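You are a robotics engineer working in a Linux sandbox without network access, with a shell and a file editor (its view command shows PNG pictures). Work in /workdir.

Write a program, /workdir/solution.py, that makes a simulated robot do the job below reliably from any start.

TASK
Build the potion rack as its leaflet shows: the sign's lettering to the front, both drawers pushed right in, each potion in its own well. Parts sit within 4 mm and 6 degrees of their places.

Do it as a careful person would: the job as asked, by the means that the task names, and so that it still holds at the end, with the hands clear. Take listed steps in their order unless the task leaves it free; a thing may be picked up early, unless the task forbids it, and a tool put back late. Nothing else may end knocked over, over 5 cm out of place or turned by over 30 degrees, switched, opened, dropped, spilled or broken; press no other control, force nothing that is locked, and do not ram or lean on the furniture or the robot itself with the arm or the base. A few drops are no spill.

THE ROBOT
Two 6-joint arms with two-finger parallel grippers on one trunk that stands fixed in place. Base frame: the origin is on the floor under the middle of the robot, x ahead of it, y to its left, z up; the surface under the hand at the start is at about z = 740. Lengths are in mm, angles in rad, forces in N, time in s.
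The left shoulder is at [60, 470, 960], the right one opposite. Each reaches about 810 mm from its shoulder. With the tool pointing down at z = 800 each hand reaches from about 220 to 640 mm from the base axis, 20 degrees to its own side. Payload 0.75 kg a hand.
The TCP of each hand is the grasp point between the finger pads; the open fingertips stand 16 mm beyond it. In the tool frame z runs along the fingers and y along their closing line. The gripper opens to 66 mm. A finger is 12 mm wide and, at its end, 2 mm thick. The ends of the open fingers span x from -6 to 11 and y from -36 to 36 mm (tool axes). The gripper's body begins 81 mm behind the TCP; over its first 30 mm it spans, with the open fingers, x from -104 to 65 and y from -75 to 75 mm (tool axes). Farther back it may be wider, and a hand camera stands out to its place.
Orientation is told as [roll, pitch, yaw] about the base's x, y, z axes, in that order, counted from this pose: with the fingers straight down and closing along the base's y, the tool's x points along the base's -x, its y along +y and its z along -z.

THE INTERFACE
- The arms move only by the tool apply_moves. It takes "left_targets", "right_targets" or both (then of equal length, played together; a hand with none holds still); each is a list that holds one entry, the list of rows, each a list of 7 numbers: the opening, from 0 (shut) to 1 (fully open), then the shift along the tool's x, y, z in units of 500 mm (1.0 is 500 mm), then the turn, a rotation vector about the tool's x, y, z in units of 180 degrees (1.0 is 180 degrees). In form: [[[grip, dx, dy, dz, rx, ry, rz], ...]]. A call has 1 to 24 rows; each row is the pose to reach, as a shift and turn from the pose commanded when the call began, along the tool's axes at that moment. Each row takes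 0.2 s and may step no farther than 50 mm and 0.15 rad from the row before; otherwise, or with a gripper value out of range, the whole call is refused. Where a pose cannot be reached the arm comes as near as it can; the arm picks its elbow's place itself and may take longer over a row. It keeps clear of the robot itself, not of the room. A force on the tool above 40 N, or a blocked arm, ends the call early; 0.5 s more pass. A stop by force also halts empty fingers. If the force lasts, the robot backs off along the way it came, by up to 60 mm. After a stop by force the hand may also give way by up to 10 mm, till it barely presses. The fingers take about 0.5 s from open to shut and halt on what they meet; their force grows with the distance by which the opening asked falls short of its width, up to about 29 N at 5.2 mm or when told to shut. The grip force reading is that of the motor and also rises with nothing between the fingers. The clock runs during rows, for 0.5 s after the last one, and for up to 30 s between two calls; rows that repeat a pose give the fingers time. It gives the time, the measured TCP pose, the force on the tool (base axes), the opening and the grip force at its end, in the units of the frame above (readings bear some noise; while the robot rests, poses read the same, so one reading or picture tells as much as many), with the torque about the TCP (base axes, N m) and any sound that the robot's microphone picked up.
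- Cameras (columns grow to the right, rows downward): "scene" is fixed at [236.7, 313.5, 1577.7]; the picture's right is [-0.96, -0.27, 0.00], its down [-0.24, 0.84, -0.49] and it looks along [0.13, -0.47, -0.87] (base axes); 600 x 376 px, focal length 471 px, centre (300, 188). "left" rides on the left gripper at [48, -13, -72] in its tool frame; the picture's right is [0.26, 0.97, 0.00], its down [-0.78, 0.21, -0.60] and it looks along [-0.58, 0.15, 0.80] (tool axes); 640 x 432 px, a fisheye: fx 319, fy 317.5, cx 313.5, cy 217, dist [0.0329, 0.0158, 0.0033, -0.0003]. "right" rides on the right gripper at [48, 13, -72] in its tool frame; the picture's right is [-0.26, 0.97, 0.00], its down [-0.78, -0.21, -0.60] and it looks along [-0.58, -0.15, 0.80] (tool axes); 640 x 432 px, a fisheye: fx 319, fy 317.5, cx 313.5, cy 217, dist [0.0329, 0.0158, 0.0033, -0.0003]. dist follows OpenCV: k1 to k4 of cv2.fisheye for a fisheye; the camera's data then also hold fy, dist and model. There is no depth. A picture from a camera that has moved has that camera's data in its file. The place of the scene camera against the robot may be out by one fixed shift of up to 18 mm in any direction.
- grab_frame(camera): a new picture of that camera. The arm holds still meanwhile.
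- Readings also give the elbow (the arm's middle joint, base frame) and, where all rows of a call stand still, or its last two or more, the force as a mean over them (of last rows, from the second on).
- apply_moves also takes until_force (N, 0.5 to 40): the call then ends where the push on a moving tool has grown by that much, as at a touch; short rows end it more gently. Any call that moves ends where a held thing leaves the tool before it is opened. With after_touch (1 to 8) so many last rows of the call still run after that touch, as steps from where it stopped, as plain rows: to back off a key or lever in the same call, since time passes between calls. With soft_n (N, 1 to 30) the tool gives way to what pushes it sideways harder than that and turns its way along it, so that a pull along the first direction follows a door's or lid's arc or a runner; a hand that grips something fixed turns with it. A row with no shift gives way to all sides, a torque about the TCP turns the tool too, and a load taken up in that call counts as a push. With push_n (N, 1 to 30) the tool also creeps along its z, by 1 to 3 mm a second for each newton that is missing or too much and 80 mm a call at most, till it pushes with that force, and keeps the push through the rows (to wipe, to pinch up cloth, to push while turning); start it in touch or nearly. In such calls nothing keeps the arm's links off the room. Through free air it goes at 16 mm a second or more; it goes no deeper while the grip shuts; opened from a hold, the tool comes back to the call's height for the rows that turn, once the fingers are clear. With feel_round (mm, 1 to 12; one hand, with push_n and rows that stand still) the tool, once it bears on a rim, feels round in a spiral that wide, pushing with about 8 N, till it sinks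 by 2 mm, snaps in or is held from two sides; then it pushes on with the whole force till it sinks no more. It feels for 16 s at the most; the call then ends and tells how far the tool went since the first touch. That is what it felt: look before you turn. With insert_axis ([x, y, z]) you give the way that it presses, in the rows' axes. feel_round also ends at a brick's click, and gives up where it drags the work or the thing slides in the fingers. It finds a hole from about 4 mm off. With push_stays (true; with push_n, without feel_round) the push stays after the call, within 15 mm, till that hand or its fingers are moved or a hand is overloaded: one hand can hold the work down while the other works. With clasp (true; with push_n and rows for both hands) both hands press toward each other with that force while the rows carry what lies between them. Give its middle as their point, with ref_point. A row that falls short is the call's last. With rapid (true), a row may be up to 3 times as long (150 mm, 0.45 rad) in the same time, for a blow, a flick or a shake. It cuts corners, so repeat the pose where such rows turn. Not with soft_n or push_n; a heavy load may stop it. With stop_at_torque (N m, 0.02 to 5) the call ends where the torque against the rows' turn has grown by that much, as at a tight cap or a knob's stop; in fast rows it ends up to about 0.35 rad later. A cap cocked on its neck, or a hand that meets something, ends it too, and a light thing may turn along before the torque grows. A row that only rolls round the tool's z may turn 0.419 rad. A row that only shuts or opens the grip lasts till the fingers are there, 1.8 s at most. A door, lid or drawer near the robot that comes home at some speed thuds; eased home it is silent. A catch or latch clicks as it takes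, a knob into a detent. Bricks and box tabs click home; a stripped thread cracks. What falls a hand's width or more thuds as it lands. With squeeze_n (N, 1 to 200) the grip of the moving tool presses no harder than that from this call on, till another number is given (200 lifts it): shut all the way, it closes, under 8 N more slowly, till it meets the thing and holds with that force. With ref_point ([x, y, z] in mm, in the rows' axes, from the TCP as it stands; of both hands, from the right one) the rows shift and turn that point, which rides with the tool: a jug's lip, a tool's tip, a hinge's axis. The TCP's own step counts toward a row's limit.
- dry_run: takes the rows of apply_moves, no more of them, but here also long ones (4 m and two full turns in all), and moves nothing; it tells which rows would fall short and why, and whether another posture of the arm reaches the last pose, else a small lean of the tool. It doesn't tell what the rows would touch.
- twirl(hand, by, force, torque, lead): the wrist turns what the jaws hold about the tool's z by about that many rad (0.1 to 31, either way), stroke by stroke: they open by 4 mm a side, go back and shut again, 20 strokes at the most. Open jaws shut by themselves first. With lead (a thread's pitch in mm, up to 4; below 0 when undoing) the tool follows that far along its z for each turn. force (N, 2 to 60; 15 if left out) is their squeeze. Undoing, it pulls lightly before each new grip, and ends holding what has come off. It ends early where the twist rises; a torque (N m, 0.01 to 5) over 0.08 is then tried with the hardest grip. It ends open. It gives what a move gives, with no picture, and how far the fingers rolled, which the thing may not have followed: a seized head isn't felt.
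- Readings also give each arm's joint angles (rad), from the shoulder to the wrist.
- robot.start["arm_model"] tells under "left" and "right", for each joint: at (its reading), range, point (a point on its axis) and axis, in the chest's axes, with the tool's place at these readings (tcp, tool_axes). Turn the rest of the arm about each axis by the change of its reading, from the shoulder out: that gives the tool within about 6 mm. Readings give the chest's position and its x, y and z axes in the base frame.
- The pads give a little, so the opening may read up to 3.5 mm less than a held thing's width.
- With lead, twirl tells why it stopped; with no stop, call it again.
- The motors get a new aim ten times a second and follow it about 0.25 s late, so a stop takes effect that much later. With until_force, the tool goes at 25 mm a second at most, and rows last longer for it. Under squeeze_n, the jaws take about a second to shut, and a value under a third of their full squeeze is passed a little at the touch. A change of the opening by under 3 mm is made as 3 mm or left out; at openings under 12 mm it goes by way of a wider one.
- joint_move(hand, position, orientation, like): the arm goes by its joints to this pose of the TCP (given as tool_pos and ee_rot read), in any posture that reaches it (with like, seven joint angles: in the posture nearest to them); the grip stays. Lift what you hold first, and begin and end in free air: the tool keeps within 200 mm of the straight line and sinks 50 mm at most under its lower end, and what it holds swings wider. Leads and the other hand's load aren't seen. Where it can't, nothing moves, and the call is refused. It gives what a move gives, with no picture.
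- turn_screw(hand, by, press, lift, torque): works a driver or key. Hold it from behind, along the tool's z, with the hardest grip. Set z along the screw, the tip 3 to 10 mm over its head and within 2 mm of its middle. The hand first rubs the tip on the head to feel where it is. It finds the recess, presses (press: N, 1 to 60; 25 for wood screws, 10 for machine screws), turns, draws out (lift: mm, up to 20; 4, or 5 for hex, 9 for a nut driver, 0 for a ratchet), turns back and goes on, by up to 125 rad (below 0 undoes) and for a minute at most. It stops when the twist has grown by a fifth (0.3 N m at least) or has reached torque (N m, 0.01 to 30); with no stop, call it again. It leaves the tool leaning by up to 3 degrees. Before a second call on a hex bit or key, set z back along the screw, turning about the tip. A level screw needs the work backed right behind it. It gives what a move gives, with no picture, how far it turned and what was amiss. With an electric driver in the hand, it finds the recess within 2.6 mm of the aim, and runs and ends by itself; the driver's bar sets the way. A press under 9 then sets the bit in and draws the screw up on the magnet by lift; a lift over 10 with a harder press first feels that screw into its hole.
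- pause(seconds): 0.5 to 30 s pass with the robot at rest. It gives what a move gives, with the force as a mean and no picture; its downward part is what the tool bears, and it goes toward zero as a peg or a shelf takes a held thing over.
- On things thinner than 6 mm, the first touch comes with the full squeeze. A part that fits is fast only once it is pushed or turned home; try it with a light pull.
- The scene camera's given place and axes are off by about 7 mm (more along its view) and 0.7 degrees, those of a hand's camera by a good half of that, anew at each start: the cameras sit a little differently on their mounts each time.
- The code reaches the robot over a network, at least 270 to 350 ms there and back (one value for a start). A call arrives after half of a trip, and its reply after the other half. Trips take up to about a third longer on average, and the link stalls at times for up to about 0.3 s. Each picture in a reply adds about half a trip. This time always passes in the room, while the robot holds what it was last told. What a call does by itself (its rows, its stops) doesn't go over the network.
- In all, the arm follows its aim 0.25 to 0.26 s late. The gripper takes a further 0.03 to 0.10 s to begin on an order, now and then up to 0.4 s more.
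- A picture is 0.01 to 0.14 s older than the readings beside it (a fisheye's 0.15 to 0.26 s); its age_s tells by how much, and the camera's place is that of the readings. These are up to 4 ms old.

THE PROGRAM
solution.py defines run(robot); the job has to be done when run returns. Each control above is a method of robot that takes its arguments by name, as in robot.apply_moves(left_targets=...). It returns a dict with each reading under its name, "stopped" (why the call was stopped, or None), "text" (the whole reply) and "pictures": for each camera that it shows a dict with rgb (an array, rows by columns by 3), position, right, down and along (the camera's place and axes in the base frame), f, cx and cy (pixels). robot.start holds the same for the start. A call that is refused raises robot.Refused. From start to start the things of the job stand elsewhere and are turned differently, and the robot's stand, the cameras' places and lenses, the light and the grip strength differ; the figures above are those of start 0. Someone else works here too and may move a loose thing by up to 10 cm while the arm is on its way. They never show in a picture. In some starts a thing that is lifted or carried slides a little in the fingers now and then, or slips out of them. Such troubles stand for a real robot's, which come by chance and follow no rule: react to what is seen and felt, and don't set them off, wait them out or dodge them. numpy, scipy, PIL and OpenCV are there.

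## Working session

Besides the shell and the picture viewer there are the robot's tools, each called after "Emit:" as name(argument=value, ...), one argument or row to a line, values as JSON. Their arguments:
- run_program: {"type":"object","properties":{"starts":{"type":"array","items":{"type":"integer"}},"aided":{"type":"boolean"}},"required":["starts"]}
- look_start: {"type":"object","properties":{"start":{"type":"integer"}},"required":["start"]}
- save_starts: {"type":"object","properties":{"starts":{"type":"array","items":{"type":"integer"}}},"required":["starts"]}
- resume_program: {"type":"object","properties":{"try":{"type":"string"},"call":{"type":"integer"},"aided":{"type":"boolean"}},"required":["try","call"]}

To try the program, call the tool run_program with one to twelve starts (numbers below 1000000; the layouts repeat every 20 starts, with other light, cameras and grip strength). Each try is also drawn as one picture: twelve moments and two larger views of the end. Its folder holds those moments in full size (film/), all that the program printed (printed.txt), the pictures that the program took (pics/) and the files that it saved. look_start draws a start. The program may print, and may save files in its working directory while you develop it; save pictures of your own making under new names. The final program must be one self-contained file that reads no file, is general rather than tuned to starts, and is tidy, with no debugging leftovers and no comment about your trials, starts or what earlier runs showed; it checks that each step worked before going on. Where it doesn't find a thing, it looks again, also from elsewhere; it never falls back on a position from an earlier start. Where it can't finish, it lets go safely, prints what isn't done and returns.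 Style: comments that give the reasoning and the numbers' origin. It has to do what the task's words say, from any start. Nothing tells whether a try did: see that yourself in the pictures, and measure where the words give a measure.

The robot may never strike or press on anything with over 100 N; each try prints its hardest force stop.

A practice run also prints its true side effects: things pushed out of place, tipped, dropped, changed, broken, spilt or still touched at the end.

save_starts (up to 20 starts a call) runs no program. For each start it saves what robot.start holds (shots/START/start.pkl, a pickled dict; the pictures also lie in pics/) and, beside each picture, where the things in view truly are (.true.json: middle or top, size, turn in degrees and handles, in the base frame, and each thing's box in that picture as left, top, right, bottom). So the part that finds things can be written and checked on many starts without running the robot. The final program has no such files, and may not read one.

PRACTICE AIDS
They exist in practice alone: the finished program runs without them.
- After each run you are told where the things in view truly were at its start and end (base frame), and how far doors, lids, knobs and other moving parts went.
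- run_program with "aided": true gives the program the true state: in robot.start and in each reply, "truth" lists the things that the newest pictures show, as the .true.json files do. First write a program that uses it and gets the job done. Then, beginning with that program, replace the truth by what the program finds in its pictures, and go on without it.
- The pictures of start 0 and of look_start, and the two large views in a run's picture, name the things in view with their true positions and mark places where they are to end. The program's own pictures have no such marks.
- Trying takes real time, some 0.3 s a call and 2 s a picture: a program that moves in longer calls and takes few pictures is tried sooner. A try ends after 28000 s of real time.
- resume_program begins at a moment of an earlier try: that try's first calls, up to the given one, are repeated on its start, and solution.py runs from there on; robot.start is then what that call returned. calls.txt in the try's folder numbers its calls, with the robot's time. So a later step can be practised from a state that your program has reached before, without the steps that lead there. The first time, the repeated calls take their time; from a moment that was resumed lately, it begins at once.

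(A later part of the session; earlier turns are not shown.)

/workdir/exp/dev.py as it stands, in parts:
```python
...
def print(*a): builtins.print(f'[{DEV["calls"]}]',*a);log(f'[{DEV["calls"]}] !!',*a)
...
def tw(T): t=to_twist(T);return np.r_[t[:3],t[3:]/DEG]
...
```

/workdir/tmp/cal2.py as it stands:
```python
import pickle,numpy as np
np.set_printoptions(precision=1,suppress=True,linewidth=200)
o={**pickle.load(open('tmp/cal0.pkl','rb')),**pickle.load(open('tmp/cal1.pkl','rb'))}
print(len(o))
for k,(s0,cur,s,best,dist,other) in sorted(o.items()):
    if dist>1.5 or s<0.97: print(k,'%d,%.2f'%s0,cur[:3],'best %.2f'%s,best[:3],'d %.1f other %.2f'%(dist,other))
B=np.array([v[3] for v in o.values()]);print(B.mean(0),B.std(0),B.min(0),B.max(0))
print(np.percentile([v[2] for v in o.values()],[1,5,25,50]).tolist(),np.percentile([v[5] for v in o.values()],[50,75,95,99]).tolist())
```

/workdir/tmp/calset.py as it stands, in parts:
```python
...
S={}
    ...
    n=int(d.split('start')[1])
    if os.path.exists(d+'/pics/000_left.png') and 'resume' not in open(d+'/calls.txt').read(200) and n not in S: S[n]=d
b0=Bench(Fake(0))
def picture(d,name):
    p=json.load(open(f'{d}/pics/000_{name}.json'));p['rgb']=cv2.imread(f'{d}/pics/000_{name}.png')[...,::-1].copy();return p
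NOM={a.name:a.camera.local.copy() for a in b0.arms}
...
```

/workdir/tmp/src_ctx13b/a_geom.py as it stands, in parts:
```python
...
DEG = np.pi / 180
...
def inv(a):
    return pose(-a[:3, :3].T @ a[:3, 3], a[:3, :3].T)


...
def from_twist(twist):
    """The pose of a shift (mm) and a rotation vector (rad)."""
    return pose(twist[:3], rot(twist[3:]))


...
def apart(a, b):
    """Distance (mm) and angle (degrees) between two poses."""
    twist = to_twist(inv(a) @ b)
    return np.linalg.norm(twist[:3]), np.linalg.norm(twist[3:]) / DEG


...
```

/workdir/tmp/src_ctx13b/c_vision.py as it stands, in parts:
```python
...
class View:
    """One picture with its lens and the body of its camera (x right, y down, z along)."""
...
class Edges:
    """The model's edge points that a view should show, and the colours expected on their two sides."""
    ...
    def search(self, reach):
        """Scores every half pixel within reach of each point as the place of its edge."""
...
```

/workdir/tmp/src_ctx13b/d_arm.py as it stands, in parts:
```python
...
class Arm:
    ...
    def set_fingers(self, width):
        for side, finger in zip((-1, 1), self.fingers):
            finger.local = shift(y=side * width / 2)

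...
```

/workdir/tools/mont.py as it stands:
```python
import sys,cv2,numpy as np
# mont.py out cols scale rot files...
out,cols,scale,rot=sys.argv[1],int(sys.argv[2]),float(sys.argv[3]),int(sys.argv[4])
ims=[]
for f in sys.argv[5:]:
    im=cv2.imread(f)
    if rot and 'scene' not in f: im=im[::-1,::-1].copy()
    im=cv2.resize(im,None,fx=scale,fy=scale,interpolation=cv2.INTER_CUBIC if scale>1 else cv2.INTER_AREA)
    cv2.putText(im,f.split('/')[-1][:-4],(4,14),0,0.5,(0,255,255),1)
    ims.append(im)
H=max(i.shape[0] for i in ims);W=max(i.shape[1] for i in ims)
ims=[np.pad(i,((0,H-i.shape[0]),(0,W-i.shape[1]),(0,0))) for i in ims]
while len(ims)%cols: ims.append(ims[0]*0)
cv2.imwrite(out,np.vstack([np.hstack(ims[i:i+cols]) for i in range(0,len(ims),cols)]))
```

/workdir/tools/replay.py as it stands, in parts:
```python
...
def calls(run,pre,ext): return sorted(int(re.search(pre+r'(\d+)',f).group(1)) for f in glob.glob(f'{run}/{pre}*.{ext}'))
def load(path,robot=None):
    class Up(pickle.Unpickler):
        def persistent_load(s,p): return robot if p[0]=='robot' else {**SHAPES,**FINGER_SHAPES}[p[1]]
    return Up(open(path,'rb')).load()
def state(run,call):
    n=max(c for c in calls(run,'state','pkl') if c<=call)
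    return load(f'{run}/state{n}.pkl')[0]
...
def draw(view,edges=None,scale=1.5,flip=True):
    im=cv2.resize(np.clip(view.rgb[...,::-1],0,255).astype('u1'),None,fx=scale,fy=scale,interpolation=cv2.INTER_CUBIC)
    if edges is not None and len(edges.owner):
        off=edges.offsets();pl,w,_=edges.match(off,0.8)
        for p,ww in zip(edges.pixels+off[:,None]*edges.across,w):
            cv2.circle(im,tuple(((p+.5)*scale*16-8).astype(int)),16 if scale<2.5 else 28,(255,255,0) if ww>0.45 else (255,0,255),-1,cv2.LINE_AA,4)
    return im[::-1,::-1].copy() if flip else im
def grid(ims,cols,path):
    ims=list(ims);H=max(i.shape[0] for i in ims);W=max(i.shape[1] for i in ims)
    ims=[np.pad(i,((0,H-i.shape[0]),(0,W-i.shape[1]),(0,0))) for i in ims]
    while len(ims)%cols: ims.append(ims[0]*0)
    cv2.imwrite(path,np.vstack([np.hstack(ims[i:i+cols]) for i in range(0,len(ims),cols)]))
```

```bash
cd /workdir; sed -i "s/ and 'resume' not in open(d+'\/calls.txt').read(200)//" tmp/calset.py; time (./py tmp/calset.py 0 & ./py tmp/calset.py 1; wait); ./py tmp/cal2.py
```

```text
206
(0, 'left') 89,0.97 [ 0.3 -1.5 -3.3] best 0.97 [ 0.3 -1.4 -3.5] d 0.2 other 0.89
(1, 'left') 89,0.84 [0.9 2.9 2.9] best 0.85 [0.9 2.9 2.9] d 0.0 other 0.79
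(1, 'right') 90,0.92 [-4.3  0.6  7.6] best 0.92 [-4.3  0.6  7.5] d 0.1 other 0.79
(2, 'left') 89,0.96 [ 1.2  0.9 -1. ] best 0.97 [ 1.2  0.9 -1. ] d 0.0 other 0.90
(11, 'left') 89,0.97 [-0.3 -1.1 -2.2] best 0.97 [-0.2 -1.  -2.4] d 0.2 other 0.92
(156, 'right') 89,0.96 [-2.3  1.  -3.6] best 0.97 [-2.4  1.1 -3.7] d 0.2 other 0.91
(210, 'left') 89,0.96 [-1.4 -3.2 -9.6] best 0.96 [-1.4 -3.1 -9.7] d 0.1 other 0.89
(303, 'right') 89,0.96 [ 0.5 -0.2 -0.9] best 0.97 [ 0.4 -0.2 -1. ] d 0.1 other 0.87
(315, 'left') 89,0.92 [-2.4  2.3 -6.2] best 0.93 [-2.4  2.3 -6.3] d 0.2 other 0.93
(408, 'right') 89,0.78 [-4.8  6.2  2.8] best 1.00 [-6.5  4.2  9. ] d 6.7 other 0.78
(437, 'left') 89,0.97 [-2.1  0.9  5.5] best 0.97 [-2.1  1.   5.4] d 0.2 other 0.73
(1004, 'left') 89,0.97 [-0.3 -5.5 -9.1] best 0.97 [-0.2 -5.4 -9.2] d 0.1 other 0.88
[-0.3  0.1  0.  -0.  -0.  -0. ] [2.3 2.2 5.1 0.1 0.1 0.2] [-8.5 -5.7 -9.8 -0.4 -0.3 -0.6] [ 6.1  5.1 13.3  0.4  0.2  0.5]
[0.9337078651685393, 0.9691011235955056, 0.9887640449438202, 0.9888888888888889] [0.8888888888888888, 0.9101123595505618, 0.9222222222222223, 0.9432958801498126]
real	1m54.895s
user	3m28.625s
sys	0m2.504s
```

```bash
cd /workdir; cat > tmp/cal3.py <<'E'
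sys=__import__('sys');sys.path.insert(0,'tmp')
from calset import *
o={**pickle.load(open('tmp/cal0.pkl','rb')),**pickle.load(open('tmp/cal1.pkl','rb'))}
k=0
for d in sorted(glob.glob('runs/*_start*')):
    n=int(d.split('start')[1]);cs=calls(d,'state','pkl')
    if not cs or cs[0]>40 or int(d[5:8])<29: continue
    try: b=state(d,cs[0])
    except Exception as e: continue
    for a in b.arms:
        best=NOM[a.name]@from_twist(o[n,a.name][3]*[1,1,1,DEG,DEG,DEG]);k+=1
        if apart(best,a.camera.local)[0]>1.5: print(d,a.name,tw(inv(best)@a.camera.local),o[n,a.name][2])
print(k)
ims=[]
for n,name in (1,'left'),(1,'right'),(315,'left'),(408,'right'):
    a=[a for a in b0.arms if a.name==name][0];a.set_fingers(66);a.camera.local=NOM[name]@from_twist(o[n,name][3]*[1,1,1,DEG,DEG,DEG])
    v=View(picture(S[n],name),a.camera);e=Edges(v,a.fingers,a.fingers);e.search(6);ims.append(draw(v,e,1.3))
grid(ims,2,'tmp/m.jpg')
E
./py tmp/cal3.py
```

```text
runs/047_start516 right [ 3.9 -4.9 13.4  0.  -0.5  1.1] 0.9887640449438202
164
```

View /workdir/tmp/m.jpg

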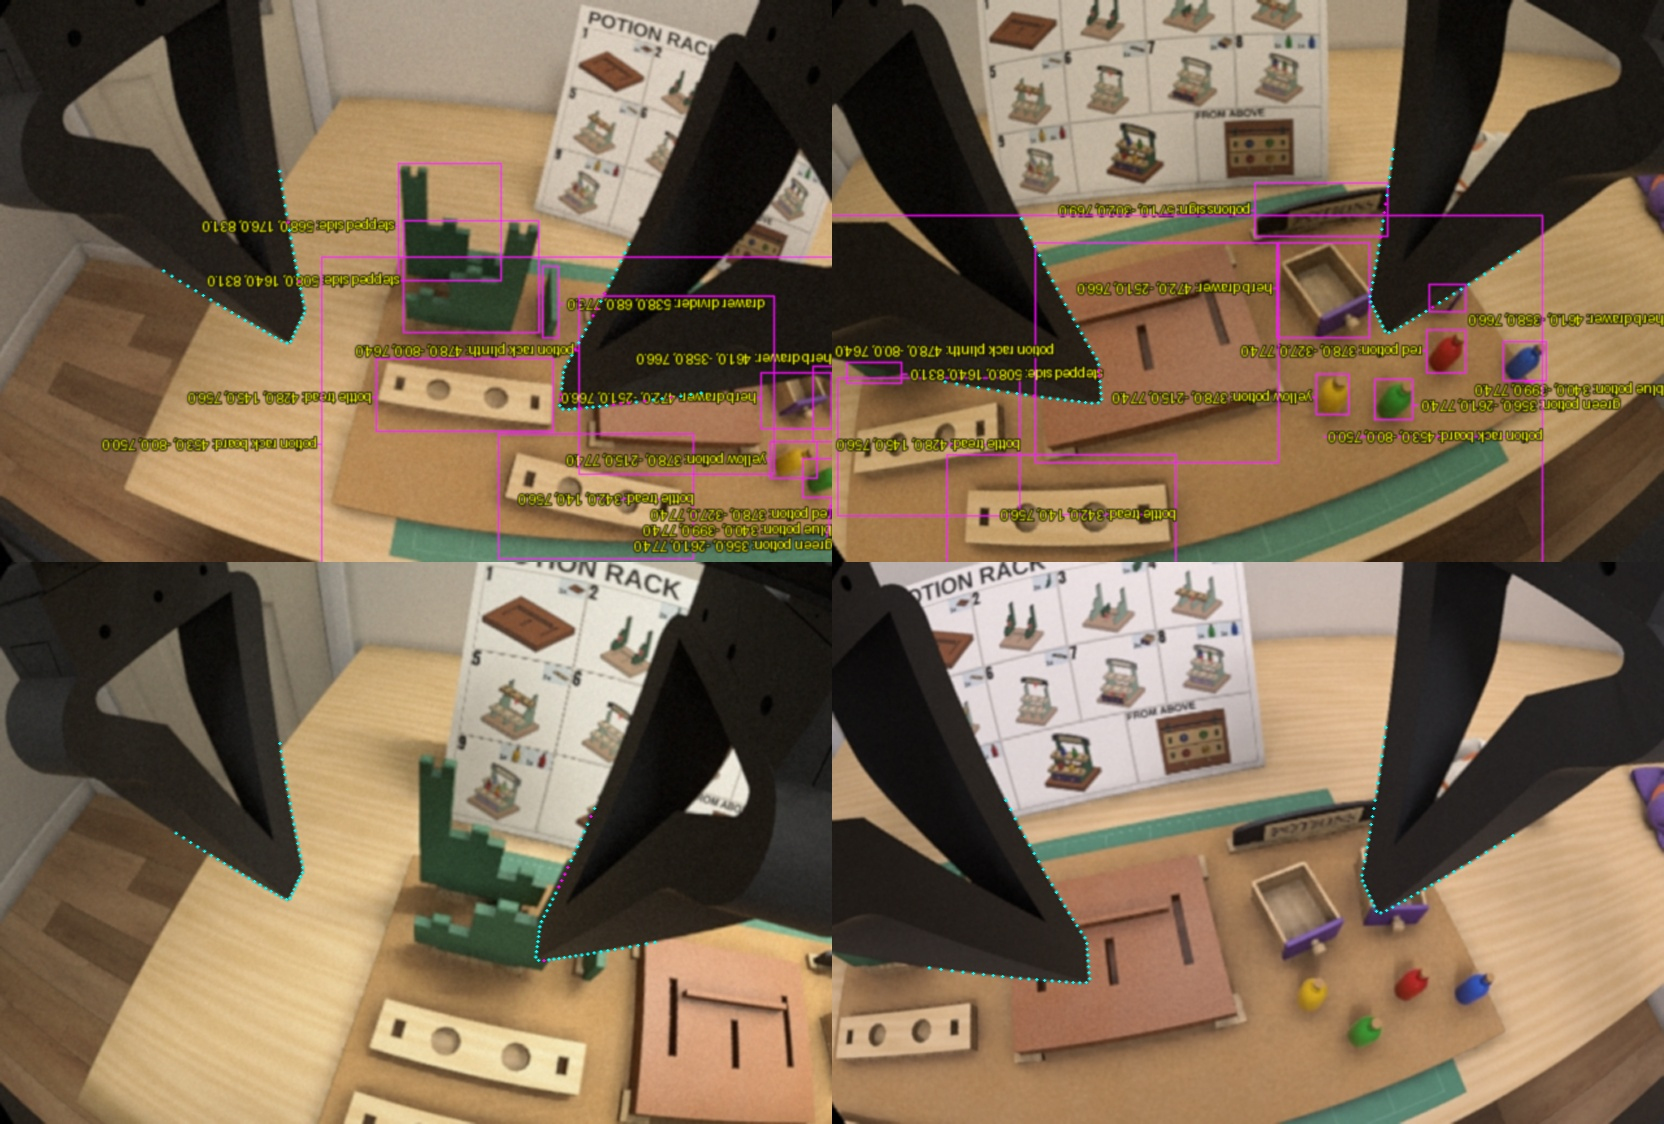

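```bash
cd /workdir; sed -n 1,150p src/g_route.py; sed -n 1,31p src/l_stock.py
```

```text
from f_plan import *

# ----------------------------------------------------------------------------
# Which hand takes a part how, and whether it has to change hands on the way
# ----------------------------------------------------------------------------

LIFT = 35.0  # clears the 12 mm rails and the 14 mm slots with room to spare
STAND_OFF = 60.0  # from so far back along the fingers the camera has the whole pinch in view
NEAR_OFF = 26.0  # the last stop: the fingertips are still outside the part
PEEP = 50  # an opening at which the camera sees well between the fingers
STANDS_ALONE = ("tread", "drawer", "potion")
# The turns that put a part on each of its six sides. One that has fallen among others may rest on any of them.
RESTS = [np.eye(4), turn(EX, 90), turn(EX, -90), turn(EY, 90), turn(EY, -90), turn(EY, 180)]


class Hold:
    """An arm with a grasp. The part is relabelled by twin, one of its symmetries; way is how it is fitted in.

    skew is the tool's departure from the grasp before the fingers shut.
    """

    def __init__(self, flaw, arm, grasp, twin=np.eye(4), way=None, skew=np.eye(4)):
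        self.flaw, self.arm, self.grasp, self.twin, self.way, self.skew = flaw, arm, grasp, twin, way, skew


def can_shut(arm, grasp, tool, obstacles):
    """Whether nothing, such as a rail beside the part, comes between it and a finger."""
    return crowding(arm, int(grasp.width), [tool], obstacles) < np.inf


def best_holds(bench, part, where, pairs, ways, opening):
    """For each pair of arm and grasp, the best twin and way at this pose of the part; best first.

    A way's steps are displacements, in the part's axes: the hand carries the part through them, and it
    comes or goes with open fingers at the last one.
    """
    obstacles, holds = bench.obstacles(part), []
    options = list(itertools.product(symmetries_of(part.name), ways))
    twins = np.array([twin for twin, _ in options])
    passing = np.array([[where @ step for step in way.steps] for _, way in options])
    backs = np.array([shift(z=-back) for back in (0, 25, STAND_OFF)])
    for arm, grasp in pairs:
        tools = twins @ grasp.tool
        carried = passing @ tools[:, None]
        free = carried[:, -1:] @ backs
        flaws = posture_flaw(arm, np.concatenate([free, carried[:, :-1]], 1))
        flaws = (flaws.max(1) + flaws[:, 0]) / 2 + [way.flaw(arm, apply(twin, grasp.pinch)) for twin, way in options]
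        best = Hold(np.inf, arm, grasp)
        for k in np.argsort(flaws)[:12]:
            if flaws[k] < best.flaw - 0.1:
                flaw = flaws[k] + crowding(arm, getattr(grasp, opening), free[k], obstacles)
                if flaw < best.flaw:
                    flaw += crowding(arm, int(grasp.width), carried[k, :-1], obstacles) / 2
                if flaw < best.flaw and can_shut(arm, grasp, free[k, 0], obstacles):
                    best = Hold(flaw, arm, grasp, *options[k])
        if best.flaw < np.inf:
            best.flaw += 1.5 * part.failures[arm, grasp]
            holds.append(best)
    return sorted(holds, key=lambda hold: hold.flaw)


class Upward:
    def __init__(self, where):
        self.steps = [inv(where) @ shift(z=LIFT) @ where, np.eye(4)]

    def flaw(self, arm, pinch):
        return 0.0


def pickups(bench, part, where, pairs=None):
    pairs = pairs or list(itertools.product(bench.arms, grasps_of(part.name)))
    holds = best_holds(bench, part, where, pairs, [Upward(where)], "wide")
    for hold in holds:
        hold.flaw += hold.grasp.flaw
    return sorted(holds, key=lambda hold: hold.flaw)


def awkward_pickup(bench, part, where, count=30000):
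    """For a part that lies where the usual grasps can't get at it: the best of many drawn round them, or None.

    The fingers open less and may come askew, as the pads square the part up when they shut.
    """
    def strays(*deviations):
        twists = RANDOM.normal(0, deviations, (count, 6)) * (1, 1, 1, DEG, DEG, DEG)
        return twists, np.array([shift(*PINCH) @ from_twist(twist) @ shift(*-PINCH) for twist in twists])

    obstacles = bench.obstacles(part)
    usual, twins = RANDOM.choice(grasps_of(part.name), count), RANDOM.choice(symmetries_of(part.name), count)
    squared = np.array([grasp.tool for grasp in usual]) @ strays(14, 0, 4, 0, 6, 0)[1]
    angles, skews = strays(0, 0, 0, 13, 0, 7)
    tools = where @ twins @ squared @ skews
    passing = np.stack([tools @ shift(z=-back) for back in (0, 25, STAND_OFF)] + [shift(z=LIFT) @ tools], 1)
    flaws = np.array([posture_flaw(arm, passing).max(1) for arm in bench.arms]) + ((angles / (10 * DEG)) ** 2).sum(1)
    flaws[:, tools[:, 2, 2] > 0] = np.inf
    best = Hold(np.inf, None, None)
    for side, k in zip(*np.unravel_index(np.argsort(flaws, None), flaws.shape)):
        arm, grasp = bench.arms[side], Grasp(squared[k], usual[k].width, usual[k].flaw, usual[k].seating_flaw)
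        grasp.wide -= 5
        if flaws[side, k] >= best.flaw:
            break
        if gets_round(part.shape, grasp, skews[k]):
            raised_tools = shift(z=1.5) @ passing[k, :3]  # the soft arm may rest its fingertips on what is under them
            flaw = flaws[side, k] + crowding(arm, grasp.wide, raised_tools, obstacles)
            if flaw < best.flaw and can_shut(arm, grasp, raised_tools[0], obstacles):
                best = Hold(flaw, arm, grasp, twins[k], skew=skews[k])
    return best if best.arm else None


def possible_drags(bench, part):
    """The shifts by which a low part can slide. It rides up a slope of 2.5 in 6, but not up a step."""
    def room(drag):
        """With the part 3 mm up, what it lies on doesn't count."""
        return np.array([gap(part.shape, shift(*drag + 3 * EZ) @ part.pose, body.shape, body.pose)
                         for body in bench.obstacles(part)])

    needed = np.minimum(room(0 * EX), 2) - 1.5
    is_low = apply(part.pose, part.shape.corners)[:, 2].min() < BOARD_LEVEL + PLINTH_TOP + 5
    for angle in range(0, 360 * bool(is_low), 30):
        drag, step = 0 * EX, 6 * rot(EZ * angle * DEG) @ EX
        for mm in range(6, 121, 6):
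            drag = next((ahead for up in (0, 1.2, 2.5) if (room(ahead := drag + step + up * EZ) > needed).all()), None)
            if drag is None:
                break
            if mm in (18, 36, 66, 120):
                yield drag


def useful_drags(bench, part):
    """First the drags to where a usual grasp gets at the part, then to where an awkward one does, the shortest
    first. The rest follow if they bring it nearer to a shoulder, since most of all it is reach that is lacking."""
    def remoteness(drag):
        return min(np.linalg.norm(middle + drag - arm.kinematics.shoulder) for arm in bench.arms)

    middle = apply(part.pose, part.shape.middle)
    futile = [unit(drag) for start, drag in part.drags if np.linalg.norm(start - middle) < 10]
    drags = [drag for drag in sorted(possible_drags(bench, part), key=np.linalg.norm)
             if all(unit(drag) @ direction < 0.8 for direction in futile)]
    options = [(holds[0].flaw + np.linalg.norm(drag) / 5, drag) for drag in drags
               if (holds := pickups(bench, part, shift(*drag) @ part.pose))]
    yield from (drag for _, drag in sorted(options, key=lambda option: option[0]))
    yield from (drag for drag in drags if awkward_pickup(bench, part, shift(*drag) @ part.pose, 8000))
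    yield from (drag for drag in sorted(drags, key=remoteness) if remoteness(drag) < remoteness(0) - 5)


def plan_drag(bench, part):
    """An arm, its tool's pose on top of the part, and the drag; or three times None.

    The part is touched at its middle or ahead of it, so that it follows straight.
    """
    obstacles, best = bench.obstacles(part), (np.inf, None, None)
from k_seat import *

# ----------------------------------------------------------------------------
# Taking stock: at the start, and after every mishap
# ----------------------------------------------------------------------------

# Points in the plinth's frame and the directions from which to look at them. The first two show the two
# groups of parts, and with the rest the views take in the whole board and the bench beside it.
ROUND = (((0, 200, 30), (0.5, 0, -1)), ((-10, -220, 0), (0.5, 0, -1)), ((-100, -60, 0), (0, 0, -1)),
         ((-10, -220, 0), (0.2, 0.6, -1)), ((60, -120, 0), (0.2, 0.3, -1)), ((-80, -360, 0), (0, 0, -1)),
         ((-100, 100, 0), (0, 0, -1)), ((0, 200, 30), (0.3, -0.6, -1)), ((60, 120, 0), (0.2, -0.3, -1)),
         ((-40, 360, 0), (0, 0, -1)), ((-100, -500, 0), (0, 0, -1)), ((-100, 500, 0), (0, 0, -1)))
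PAPER = tones((223, 206, 176)), np.array([0.25, 0.04, 0.05])  # the leaflet's white, and how much it varies


def go_to_see(bench, arms, target, direction, distance=320):
    """Brings the best placed of these hands to a view of the target. Gives that arm, or None if none can."""
    arms = [arm for arm in arms if not arm.held] or arms
    options = [(*viewpoint(bench, arm, target, direction, distance), arm) for arm in arms]
    _, tool, arm = cheapest(options)
    if tool is None:
        return None
    try:
        park(bench, bench.other(arm))
        arm.opening = 0 if arm.held else OPENING
        travel(bench, arm, tool)
    except NoWay:
        return None
    return arm
```

```bash
cd /workdir; for k in side divider tread sign drawer potion; do echo $k True $(cat runs/0{33,37,38,47}_*/log.txt | grep -c "seating.*$k -> True") False $(ls -d runs/0{33,37,38,47}_* | grep -v 516 | while read d; do cat $d/log.txt; done | grep -c "seating.*$k -> False"); done; grep -h "!!" runs/047_start51[49]/log.txt | cut -c1-100 | tr '\n' ';'; grep -B6 -m2 "fingers missed" runs/047_start514/log.txt | cut -c1-200; grep -B5 -m3 "isn't where" runs/047_start519/log.txt | cut -c1-200
```

```text
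side True 75 False 0
divider True 37 False 1
tread True 74 False 2
sign True 38 False 0
drawer True 74 False 0
potion True 153 False 1
[233] !! the tread isn't where it was;[461] !! the fingers missed the green potion;[471] !! the fingers missed the green potion;[579] !! the rack is built;[581] !! real 1098 s;[272] !! the sign isn't where it was;[297] !! the sign isn't where it was;[344] !! the sign isn't where it was;[363] !! the sign isn't where it was;[383] !! the sign isn't where it was;[419] !! the sign isn't where it was;[682] !! the rack is built;[684] !! real 1147 s;   sits blue potion True [ 1.9 -0.3  0.6 -0.1 -0.3  0. ]
[453] settle_in blue potion [ 1.9 -0.3  0.6 -0.1 -0.3  0. ]
== checkpoint 453
[453] pick_up green potion R 1.0 p[ 0 0 44] z[-0 -5 -9] cam[-1 -9 5] str442
   look455 r marks=119,0.94 hand[-1.1  0.3 -1.1  0.2  0.  -0.1] green potion=62,0.93 at[-123.9 -180.5   -0.1   -0.3    0.1  -50. ] err[ 0.2 -1.4 -0.1]
   look457 r marks=47,0.96 hand[ 0.4  0.3 -0.6 -0.1 -0.  -0. ] green potion=66,0.91 at[-123.9 -180.3   -0.3   -0.4    0.1  -49.9] err[ 0.2 -1.2 -0.3]
[461] !! the fingers missed the green potion
== checkpoint 461
[461] pick_up green potion R 1.0 p[ 0 0 44] z[-4 3 -9] cam[-7 5 5] str415
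   look464 r marks=170,0.92 hand[ 0.2  0.6 -0.7  0.3 -0.2  0.1] green potion=77,0.90 at[-122.8 -181.1   -0.6   -0.5    0.1  -50.1] err[-1.6 -0.9 -0.6]
   look467 r marks=90,0.97 hand[0.  0.1 0.1 0.  0.  0.1] green potion=67,0.97 at[-122.2 -181.2   -0.8   -0.4    0.   -50.3] err[-1.1 -1.1 -0.8]
[471] !! the fingers missed the green potion
== checkpoint 262
[262] pick_up sign R 0.3 p[ 0 0 27] z[-0 5 -9] cam[-0 -9 -5] str519
   look264 r marks=97,0.98 hand[ 2.2 -0.5 -0.3 -0.5  0.1 -0. ] sign=17,0.76 at[  93.2 -222.3    0.     0.     1.4   -0.2] err[-0.3 -0.3  0. ]
   look266 r marks=93,0.98 hand[ 0.2  0.  -0.1 -0.1  0.  -0. ] sign=87,0.75 at[  93.3 -222.2    0.     0.1    1.6   -0.1] err[-0.2 -0.3  0. ]
   look272 r marks=18,1.00 hand[-0.2 -0.1  0.8  0.1 -0.  -0. ] sign=36,0.58 w=4.9 slid[1.1 1. ] at[  89.6 -221.8   30.5   -0.9    2.6   -0.2] err[0.5 0.5 0.5] DOUBT:sign
[272] !! the sign isn't where it was
--
      lean293 cmd[  1.5  -2.5   5.4   0.  -10.    0. ] now[ 3.4 -0.8  3.6  0.5 -9.6 -0.2] F[ 4.   3.  10.5] depth 15.9
   look294 r marks=111,0.87 hand[-0.5  0.7 -0.1 -0.1 -0.  -0.1] sign=33,0.70 w=4.9 slid[0.5 1.3] at[ 52.8  -0.7 154.4   0.   -9.6  -0. ] err[0.4 1.3 4.1]
      lean295 cmd[ 1.5 -2.5  5.4  0.   0.   0. ] now[ 0.5 -1.9  3.7  0.1 -0.1  0.1] F[-5.  -2.7  5.3] depth 15.8
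      lean296 cmd[0. 0. 0. 0. 0. 0.] now[ 0.8 -0.4  3.7  0.4 -0.1  0.1] F[-3.1 -2.1  8.6] depth 15.8
   look297 r marks=129,0.85 hand[ 0.3 -0.1 -0.2 -0.  -0.1  0. ] sign=32,0.59 w=4.9 slid[0.7 1.4] at[ 50.9  -1.4 153.6   0.6  -0.2   0. ] err[-0.1  0.4  3.6] DOUBT:sign
[297] !! the sign isn't where it was
--
      lean340 cmd[0.  0.  6.8 0.  0.  0. ] now[ 1.3  2.7 10.5  1.  -0.6  0. ] F[ 5.7  2.9 19.2] depth 9.0
      lean341 cmd[0.  2.  6.5 0.  1.5 0. ] now[ 0.9  2.3 10.7  0.8  0.8  0.4] F[-4.8 -2.4 14.1] depth 8.8
      lean342 cmd[ 0.  -2.   6.7  0.  -1.5  0. ] now[ 1.1 -0.1 10.4  1.2 -1.6 -0.1] F[ 5.9  2.9 18.8] depth 9.1
      lean343 cmd[0.  0.  6.4 0.  0.  0. ] now[ 0.9  0.4 10.1  1.  -0.7  0.1] F[-3.5 -2.1 13.4] depth 9.4
   look344 r marks=126,0.86 hand[-0.3  0.1 -0.1  0.   0.   0. ] sign=33,0.60 w=4.9 slid[0.7 1.9] at[ 51.1   0.8 160.4   0.1  -0.6  -0. ] err[-0.1 -0.2  2.4] DOUBT:sign
[344] !! the sign isn't where it was
```

```bash
cd /workdir; awk '/^\[262\] pick_up/{f=1} f{print} /settle_in sign/{exit}' runs/047_start519/log.txt | grep -v "lean\|sweep\|==" | cut -c1-190; ./py tools/mont.py tmp/m.jpg 2 0.8 0 runs/047_start519/fit0272.jpg runs/047_start519/fit0297.jpg runs/047_start514/fit0457.jpg runs/047_start514/fit0467.jpg; sed -n 456,472p runs/047_start514/calls.txt | cut -d' ' -f1,2 | tr '\n' ';'; grep -A4 "^\[471\] pick" runs/047_start514/log.txt | cut -c1-200
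```

```text
[262] pick_up sign R 0.3 p[ 0 0 27] z[-0 5 -9] cam[-0 -9 -5] str519
   look264 r marks=97,0.98 hand[ 2.2 -0.5 -0.3 -0.5  0.1 -0. ] sign=17,0.76 at[  93.2 -222.3    0.     0.     1.4   -0.2] err[-0.3 -0.3  0. ]
   look266 r marks=93,0.98 hand[ 0.2  0.  -0.1 -0.1  0.  -0. ] sign=87,0.75 at[  93.3 -222.2    0.     0.1    1.6   -0.1] err[-0.2 -0.3  0. ]
   look272 r marks=18,1.00 hand[-0.2 -0.1  0.8  0.1 -0.  -0. ] sign=36,0.58 w=4.9 slid[1.1 1. ] at[  89.6 -221.8   30.5   -0.9    2.6   -0.2] err[0.5 0.5 0.5] DOUBT:sign
[272] !! the sign isn't where it was
   look274 r marks=18,1.00 hand[-0.4 -0.2 -0.1 -0.  -0.   0. ] sign=36,0.58 w=4.9 slid[1.1 1.3] at[  90.4 -221.7   31.7   -1.1    2.8   -0.1] err[ 0.4  0.7 -0.3] DOUBT:sign
[274] find_in_hand sign
   look276 r marks=125,0.95 hand[ 0.4 -0.4 -0.4 -0.  -0.2  0. ]
   look279 l marks=348,0.95 hand[ 2.6  0.2 -0.5  0.4 -0.3  0.3]
   refit sign 2 views 232,0.96 moved[ 0.7 -1.2  4.5 -0.4 -1.8 -0.5] err[-0.6 -0.4 -1. ] 14s
[281] seat sign R 1.5 p[ 0 1 23] z[-0 5 -9] cam[-0 -9 -5] str578 pivot[-3.  0.  0.] entry[  3.5  -2.5  19.5   0.  -10.    0. ]
   look284 r marks=114,0.81 hand[ 0.4 -0.9  0.3 -0.4  0.1  0.1] sign=34,0.79 w=4.9 slid[0.6 1.2] at[ 53.2  -1.8 184.8   0.4 -10.3   0.7] err[0.6 1.1 4.5]
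   look286 r marks=122,0.81 hand[-0.2  0.   0.3  0.1 -0.  -0.1] sign=33,0.76 w=4.9 slid[0.7 1.5] at[ 53.6  -3.6 174.2   0.2 -10.1  -0.1] err[1.1 0.4 3.9]
   look294 r marks=111,0.87 hand[-0.5  0.7 -0.1 -0.1 -0.  -0.1] sign=33,0.70 w=4.9 slid[0.5 1.3] at[ 52.8  -0.7 154.4   0.   -9.6  -0. ] err[0.4 1.3 4.1]
   look297 r marks=129,0.85 hand[ 0.3 -0.1 -0.2 -0.  -0.1  0. ] sign=32,0.59 w=4.9 slid[0.7 1.4] at[ 50.9  -1.4 153.6   0.6  -0.2   0. ] err[-0.1  0.4  3.6] DOUBT:sign
[297] !! the sign isn't where it was
   look300 r marks=140,0.81 hand[-0.1 -0.5 -0.4 -0.   0.   0. ] sign=33,0.60 w=4.9 slid[0.7 1.3] at[ 52.1  -4.2 185.2  -0.3  -0.1  -0.1] err[1.1 0.9 3.2] DOUBT:sign
[300] find_in_hand sign
   look301 r marks=152,0.73 hand[-0.3 -0.  -0.4  0.  -0.   0. ] side:28,0.35
   look304 l marks=529,0.91 hand[ 0.2 -2.3 -0.4  0.1  0.1  0.4]
   refit sign 2 views 230,0.94 moved[ 0.5  0.2  1.2  0.5 -0.9 -0.1] err[0.3 0.3 0.5] 15s
[306] seat sign R 1.5 p[ 0 1 23] z[-0 5 -9] cam[-0 -9 -5] str578 pivot[-3.  0.  0.] entry[  3.5  -2.5  19.5   0.  -10.    0. ]
   look309 r marks=127,0.80 hand[ 0.5 -0.   0.9 -0.2  0.1  0. ] sign=32,0.69 w=4.9 slid[1.  2.4] at[ 54.3  -1.4 182.6   0.6 -10.4   1. ] err[-0.3  1.4  5.3]
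   look311 r marks=125,0.84 hand[-0.2 -0.2  0.1  0.  -0.   0. ] sign=32,0.73 w=4.9 slid[0.9 2.4] at[ 53.9  -3.  176.7   0.  -10.2   0.3] err[0.4 1.  5.4]
   look327 r marks=119,0.83 hand[ 0.6 -0.3 -0.1  0.  -0.1  0. ] sign=33,0.75 w=4.9 slid[0.8 2.3] at[ 52.   -0.7 162.8   0.1 -10.2   0.1] err[0.5 0.2 4.4]
   look330 r marks=128,0.85 hand[ 0.6 -0.4 -0.4 -0.2 -0.1 -0. ] sign=33,0.64 w=4.9 slid[0.9 2.8] at[ 51.2   1.1 161.9   1.4  -0.2   0.2] err[ 1.2 -0.4  3.9]
   look337 r marks=125,0.85 hand[ 0.1  0.1 -0.  -0.  -0.  -0. ] sign=32,0.68 w=4.9 slid[0.9 2.6] at[ 51.1   2.  161.3   0.8  -0.6   0. ] err[-0.1 -0.3  3.3]
   look344 r marks=126,0.86 hand[-0.3  0.1 -0.1  0.   0.   0. ] sign=33,0.60 w=4.9 slid[0.7 1.9] at[ 51.1   0.8 160.4   0.1  -0.6  -0. ] err[-0.1 -0.2  2.4] DOUBT:sign
[344] !! the sign isn't where it was
   look347 r marks=136,0.83 hand[-0.4 -0.8 -0.2  0.1  0.1  0. ] sign=33,0.65 w=4.9 slid[0.7 1.9] at[ 51.6   0.2 193.3  -0.3  -0.3  -0.2] err[0.5 0.3 3.3]
[347] seat sign R 1.5 p[ 0 1 23] z[-0 5 -9] cam[-0 -9 -5] str578 pivot[-3.  0.  0.] entry[  3.5  -2.5  19.5   0.  -10.    0. ]
   look350 r marks=122,0.81 hand[ 0.2 -0.   0.4 -0.1 -0.  -0. ] sign=33,0.76 w=4.9 slid[0.7 1.8] at[ 52.7  -1.6 186.7  -0.4  -9.6   0.2] err[-0.7  0.5  3.4]
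   look352 r marks=122,0.83 hand[ 0.2  0.1  0.1 -0.1 -0.   0. ] sign=33,0.79 w=4.9 slid[0.7 1.7] at[ 52.1  -2.3 174.1  -0.2  -9.8   0.2] err[-0.3  0.8  3.8]
   look360 r marks=108,0.85 hand[ 0.2  0.6 -0.1 -0.1 -0.1 -0. ] sign=36,0.64 w=4.9 slid[0.6 1.3] at[ 53.1   3.3 153.4  -0.9  -9.8  -0.3] err[0.7 0.6 3.1]
   look363 r marks=127,0.83 hand[-0.1 -0.2 -0.4 -0.1 -0.1 -0. ] sign=33,0.57 w=4.9 slid[0.7 1.4] at[ 51.    2.7 153.    0.4  -0.   -0.2] err[1.  0.6 3. ] DOUBT:sign
[363] !! the sign isn't where it was
   look366 r marks=132,0.86 hand[-0.3 -0.4  0.   0.   0.1  0. ] sign=35,0.62 w=4.9 slid[0.7 1.7] at[ 51.2   1.7 187.7  -0.3  -0.1  -0.1] err[0.2 0.8 3.7]
[366] seat sign R 1.5 p[ 0 1 23] z[-0 5 -9] cam[-0 -9 -5] str578 pivot[-3.  0.  0.] entry[  3.5  -2.5  19.5   0.  -10.    0. ]
   look369 r marks=109,0.78 hand[ 0.4 -0.3  0.1 -0.   0.   0. ] sign=35,0.75 w=4.9 slid[0.8 1.9] at[ 53.8  -0.9 186.8  -0.7  -9.9   0.1] err[-0.7  0.3  3.5]
   look371 r marks=113,0.81 hand[ 0.2  0.1  0.2 -0.  -0.   0. ] sign=35,0.83 w=4.9 slid[0.7 1.7] at[ 51.8  -2.4 174.6   0.3  -9.5  -0. ] err[-0.5  0.5  3.3]
   look380 r marks=117,0.82 hand[-0.2 -0.2 -0.  -0.1 -0.   0. ] sign=34,0.65 w=4.9 slid[0.9 2.6] at[ 53.1   0.8 153.4  -0.6  -9.7  -0.3] err[-0.2  0.   3.1]
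   look383 r marks=129,0.83 hand[ 0.  -0.4 -0.2 -0.2 -0.   0. ] sign=33,0.58 w=4.9 slid[1.  2.7] at[ 50.8  -0.  153.    0.1  -0.3  -0.2] err[0.7 0.9 3. ] DOUBT:sign
[383] !! the sign isn't where it was
   look386 r marks=130,0.84 hand[-0.2 -0.6  0.1  0.   0.1 -0.1] sign=32,0.62 w=4.9 slid[1. 3.] at[ 51.7  -1.4 185.2  -0.9  -0.3  -0.1] err[0.6 0.9 3.2] DOUBT:sign
[386] find_in_hand sign
   look387 r marks=144,0.74 hand[-0.3 -0.  -0.2 -0.   0.  -0. ] side:23,0.26
   look390 l marks=535,0.92 hand[-0.3  0.5  0.1 -0.1  0.1  0. ]
   refit sign 2 views 228,0.95 moved[ 0.3 -1.4  2.2 -1.8 -0.8 -0. ] err[ 0.4 -0.6 -0.1] 15s
[392] seat sign R 1.4 p[ 0 1 23] z[-0 5 -9] cam[-0 -9 -5] str577 pivot[-3.  0.  0.] entry[  3.5  -2.5  19.5   0.  -10.    0. ]
   look395 r marks=109,0.80 hand[ 0.3  0.1  0.1 -0.2 -0.  -0. ] sign=33,0.73 w=4.9 slid[1.9 2.1] at[ 51.6  -3.2 186.1   0.3 -10.4   0.8] err[-0.  -0.3  4.8]
   look397 r marks=121,0.81 hand[ 0.1 -0.3  0.3  0.  -0.   0. ] sign=34,0.74 w=4.9 slid[1.8 2.2] at[ 53.   -4.1 175.2  -0.3 -10.    0.2] err[-0.5 -0.   3.9]
   look416 r marks=101,0.84 hand[ 1.5  0.6 -0.2 -0.  -0.1 -0. ] sign=37,0.73 w=4.9 slid[1.8 2.3] at[ 53.    9.7 154.8   0.4 -10.4  -0.1] err[ 0.4 -1.4  3.5]
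   look419 r marks=132,0.83 hand[-0.3  0.1 -0.2 -0.  -0.1 -0.1] sign=32,0.60 w=4.9 slid[1.7 2.5] at[ 51.1   6.  152.9   0.9  -0.1  -0. ] err[ 1.  -0.4  2.9] DOUBT:sign
[419] !! the sign isn't where it was
   look422 r marks=113,0.85 hand[-1.2 -0.3 -0.1 -0.   0.1  0. ] sign=30,0.67 w=4.9 slid[1.6 2.7] at[ 51.8   4.8 187.1  -0.1  -0.3   0.1] err[ 0.6 -0.2  3.1]
[422] seat sign R 1.5 p[ 0 1 23] z[-0 5 -9] cam[-0 -9 -5] str579 pivot[-3.  0.  0.] entry[  3.5  -2.5  19.5   0.  -10.    0. ]
   look425 r marks=105,0.78 hand[ 0.4 -0.2  0.1 -0.1  0.   0.1] sign=34,0.74 w=4.9 slid[1.6 2.9] at[ 51.6  -0.4 189.8  -0.7  -9.6   0.1] err[ 0.2 -0.1  3.5]
   look427 r marks=116,0.81 hand[ 0.4 -0.   0.  -0.1  0.  -0.1] sign=34,0.74 w=4.9 slid[1.6 3.2] at[ 53.4  -1.7 176.7  -0.2 -10.1  -0.1] err[-0.1 -0.6  3.4]
   look435 r marks=112,0.82 hand[-0.1 -0.2  0.1  0.  -0.   0. ] sign=37,0.68 w=4.9 slid[1.6 3.5] at[ 53.2   0.1 153.7  -0.1  -9.9  -0. ] err[ 0.7 -0.9  3.4]
   look438 r marks=131,0.84 hand[-0.3 -0.3 -0.3 -0.2 -0.1  0.1] sign=34,0.62 w=4.9 slid[1.6 3.7] at[ 51.   -0.5 153.1   0.2  -0.   -0.1] err[-0.  -0.5  3.1]
   look445 r marks=133,0.87 hand[ 0.5 -0.1 -0.1 -0.   0.   0. ] sign=34,0.65 w=4.9 slid[1.7 4.4] at[ 50.9   1.2 152.5  -0.2  -0.2  -0. ] err[ 0.9 -0.7  2.5]
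    seating sign -> True [ 0.8 -0.   2.8 -0.2 -0.1 -0. ]
   look449 r marks=169,0.88 hand[ 0.2 -0.4 -0.4  0.   0.1 -0.1] sign=64,0.97 at[ 50.    1.1 150.8   0.   -0.3  -0. ] err[-0.1  1.1  0.8]
   look451 r marks=363,0.91 hand[-1.2 -1.6 -0.7 -0.3  0.   0.1]
   refit sign 2 views 335,0.98 moved[ 0.  -0.1  0.2 -0.1 -0.1 -0. ] err[-0.2 -0.   1.4] 2s
   sits sign True [-0.  -0.   1.4 -0.1 -0.5 -0.1]
[451] settle_in sign [-0.  -0.   1.4 -0.1 -0.5 -0.1]
456 923.0;457 923.3;458 925.4;459 927.0;460 929.7;461 932.1;462 941.3;463 942.7;464 943.0;465 944.7;466 945.9;467 946.2;468 948.3;469 949.9;470 951.9;471 954.2;472 963.1;[471] pick_up green potion R 0.1 p[ 0 0 21] z[ -1 -2 -10] cam[-3 -9 3] str416
   look473 r marks=264,0.92 hand[-0.5  0.9 -0.9  0.   0.1  0.1] green potion=55,0.96 at[-122.4 -181.1   -0.9   -0.4    0.1  -50.2] err[-0.3 -0.9 -0.9]
   look475 r marks=95,1.00 hand[-0.3  0.2  0.1 -0.1 -0.1  0. ] green potion=77,0.86 at[-122.3 -180.9   -1.1   -0.3    0.2  -50.7] err[-0.2 -0.8 -1.1]
   look479 r marks=85,0.98 hand[ 0.1 -0.1 -0.1 -0.   0.  -0. ] green potion=51,0.85 w=20.5 slid[1.5 0.8] at[-121.1 -182.1   34.    -1.4    0.9 -111. ] err[-0.5 -0.1 -0. ]
[479] seat green potion R 3.1 p[ 0 0 21] z[ 3 -0 -10] cam[10 -0 3] str536 pivot[7.8 7.8 0. ] entry[-1.6 -1.6  7.  -4.9  4.9  0. ]
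```

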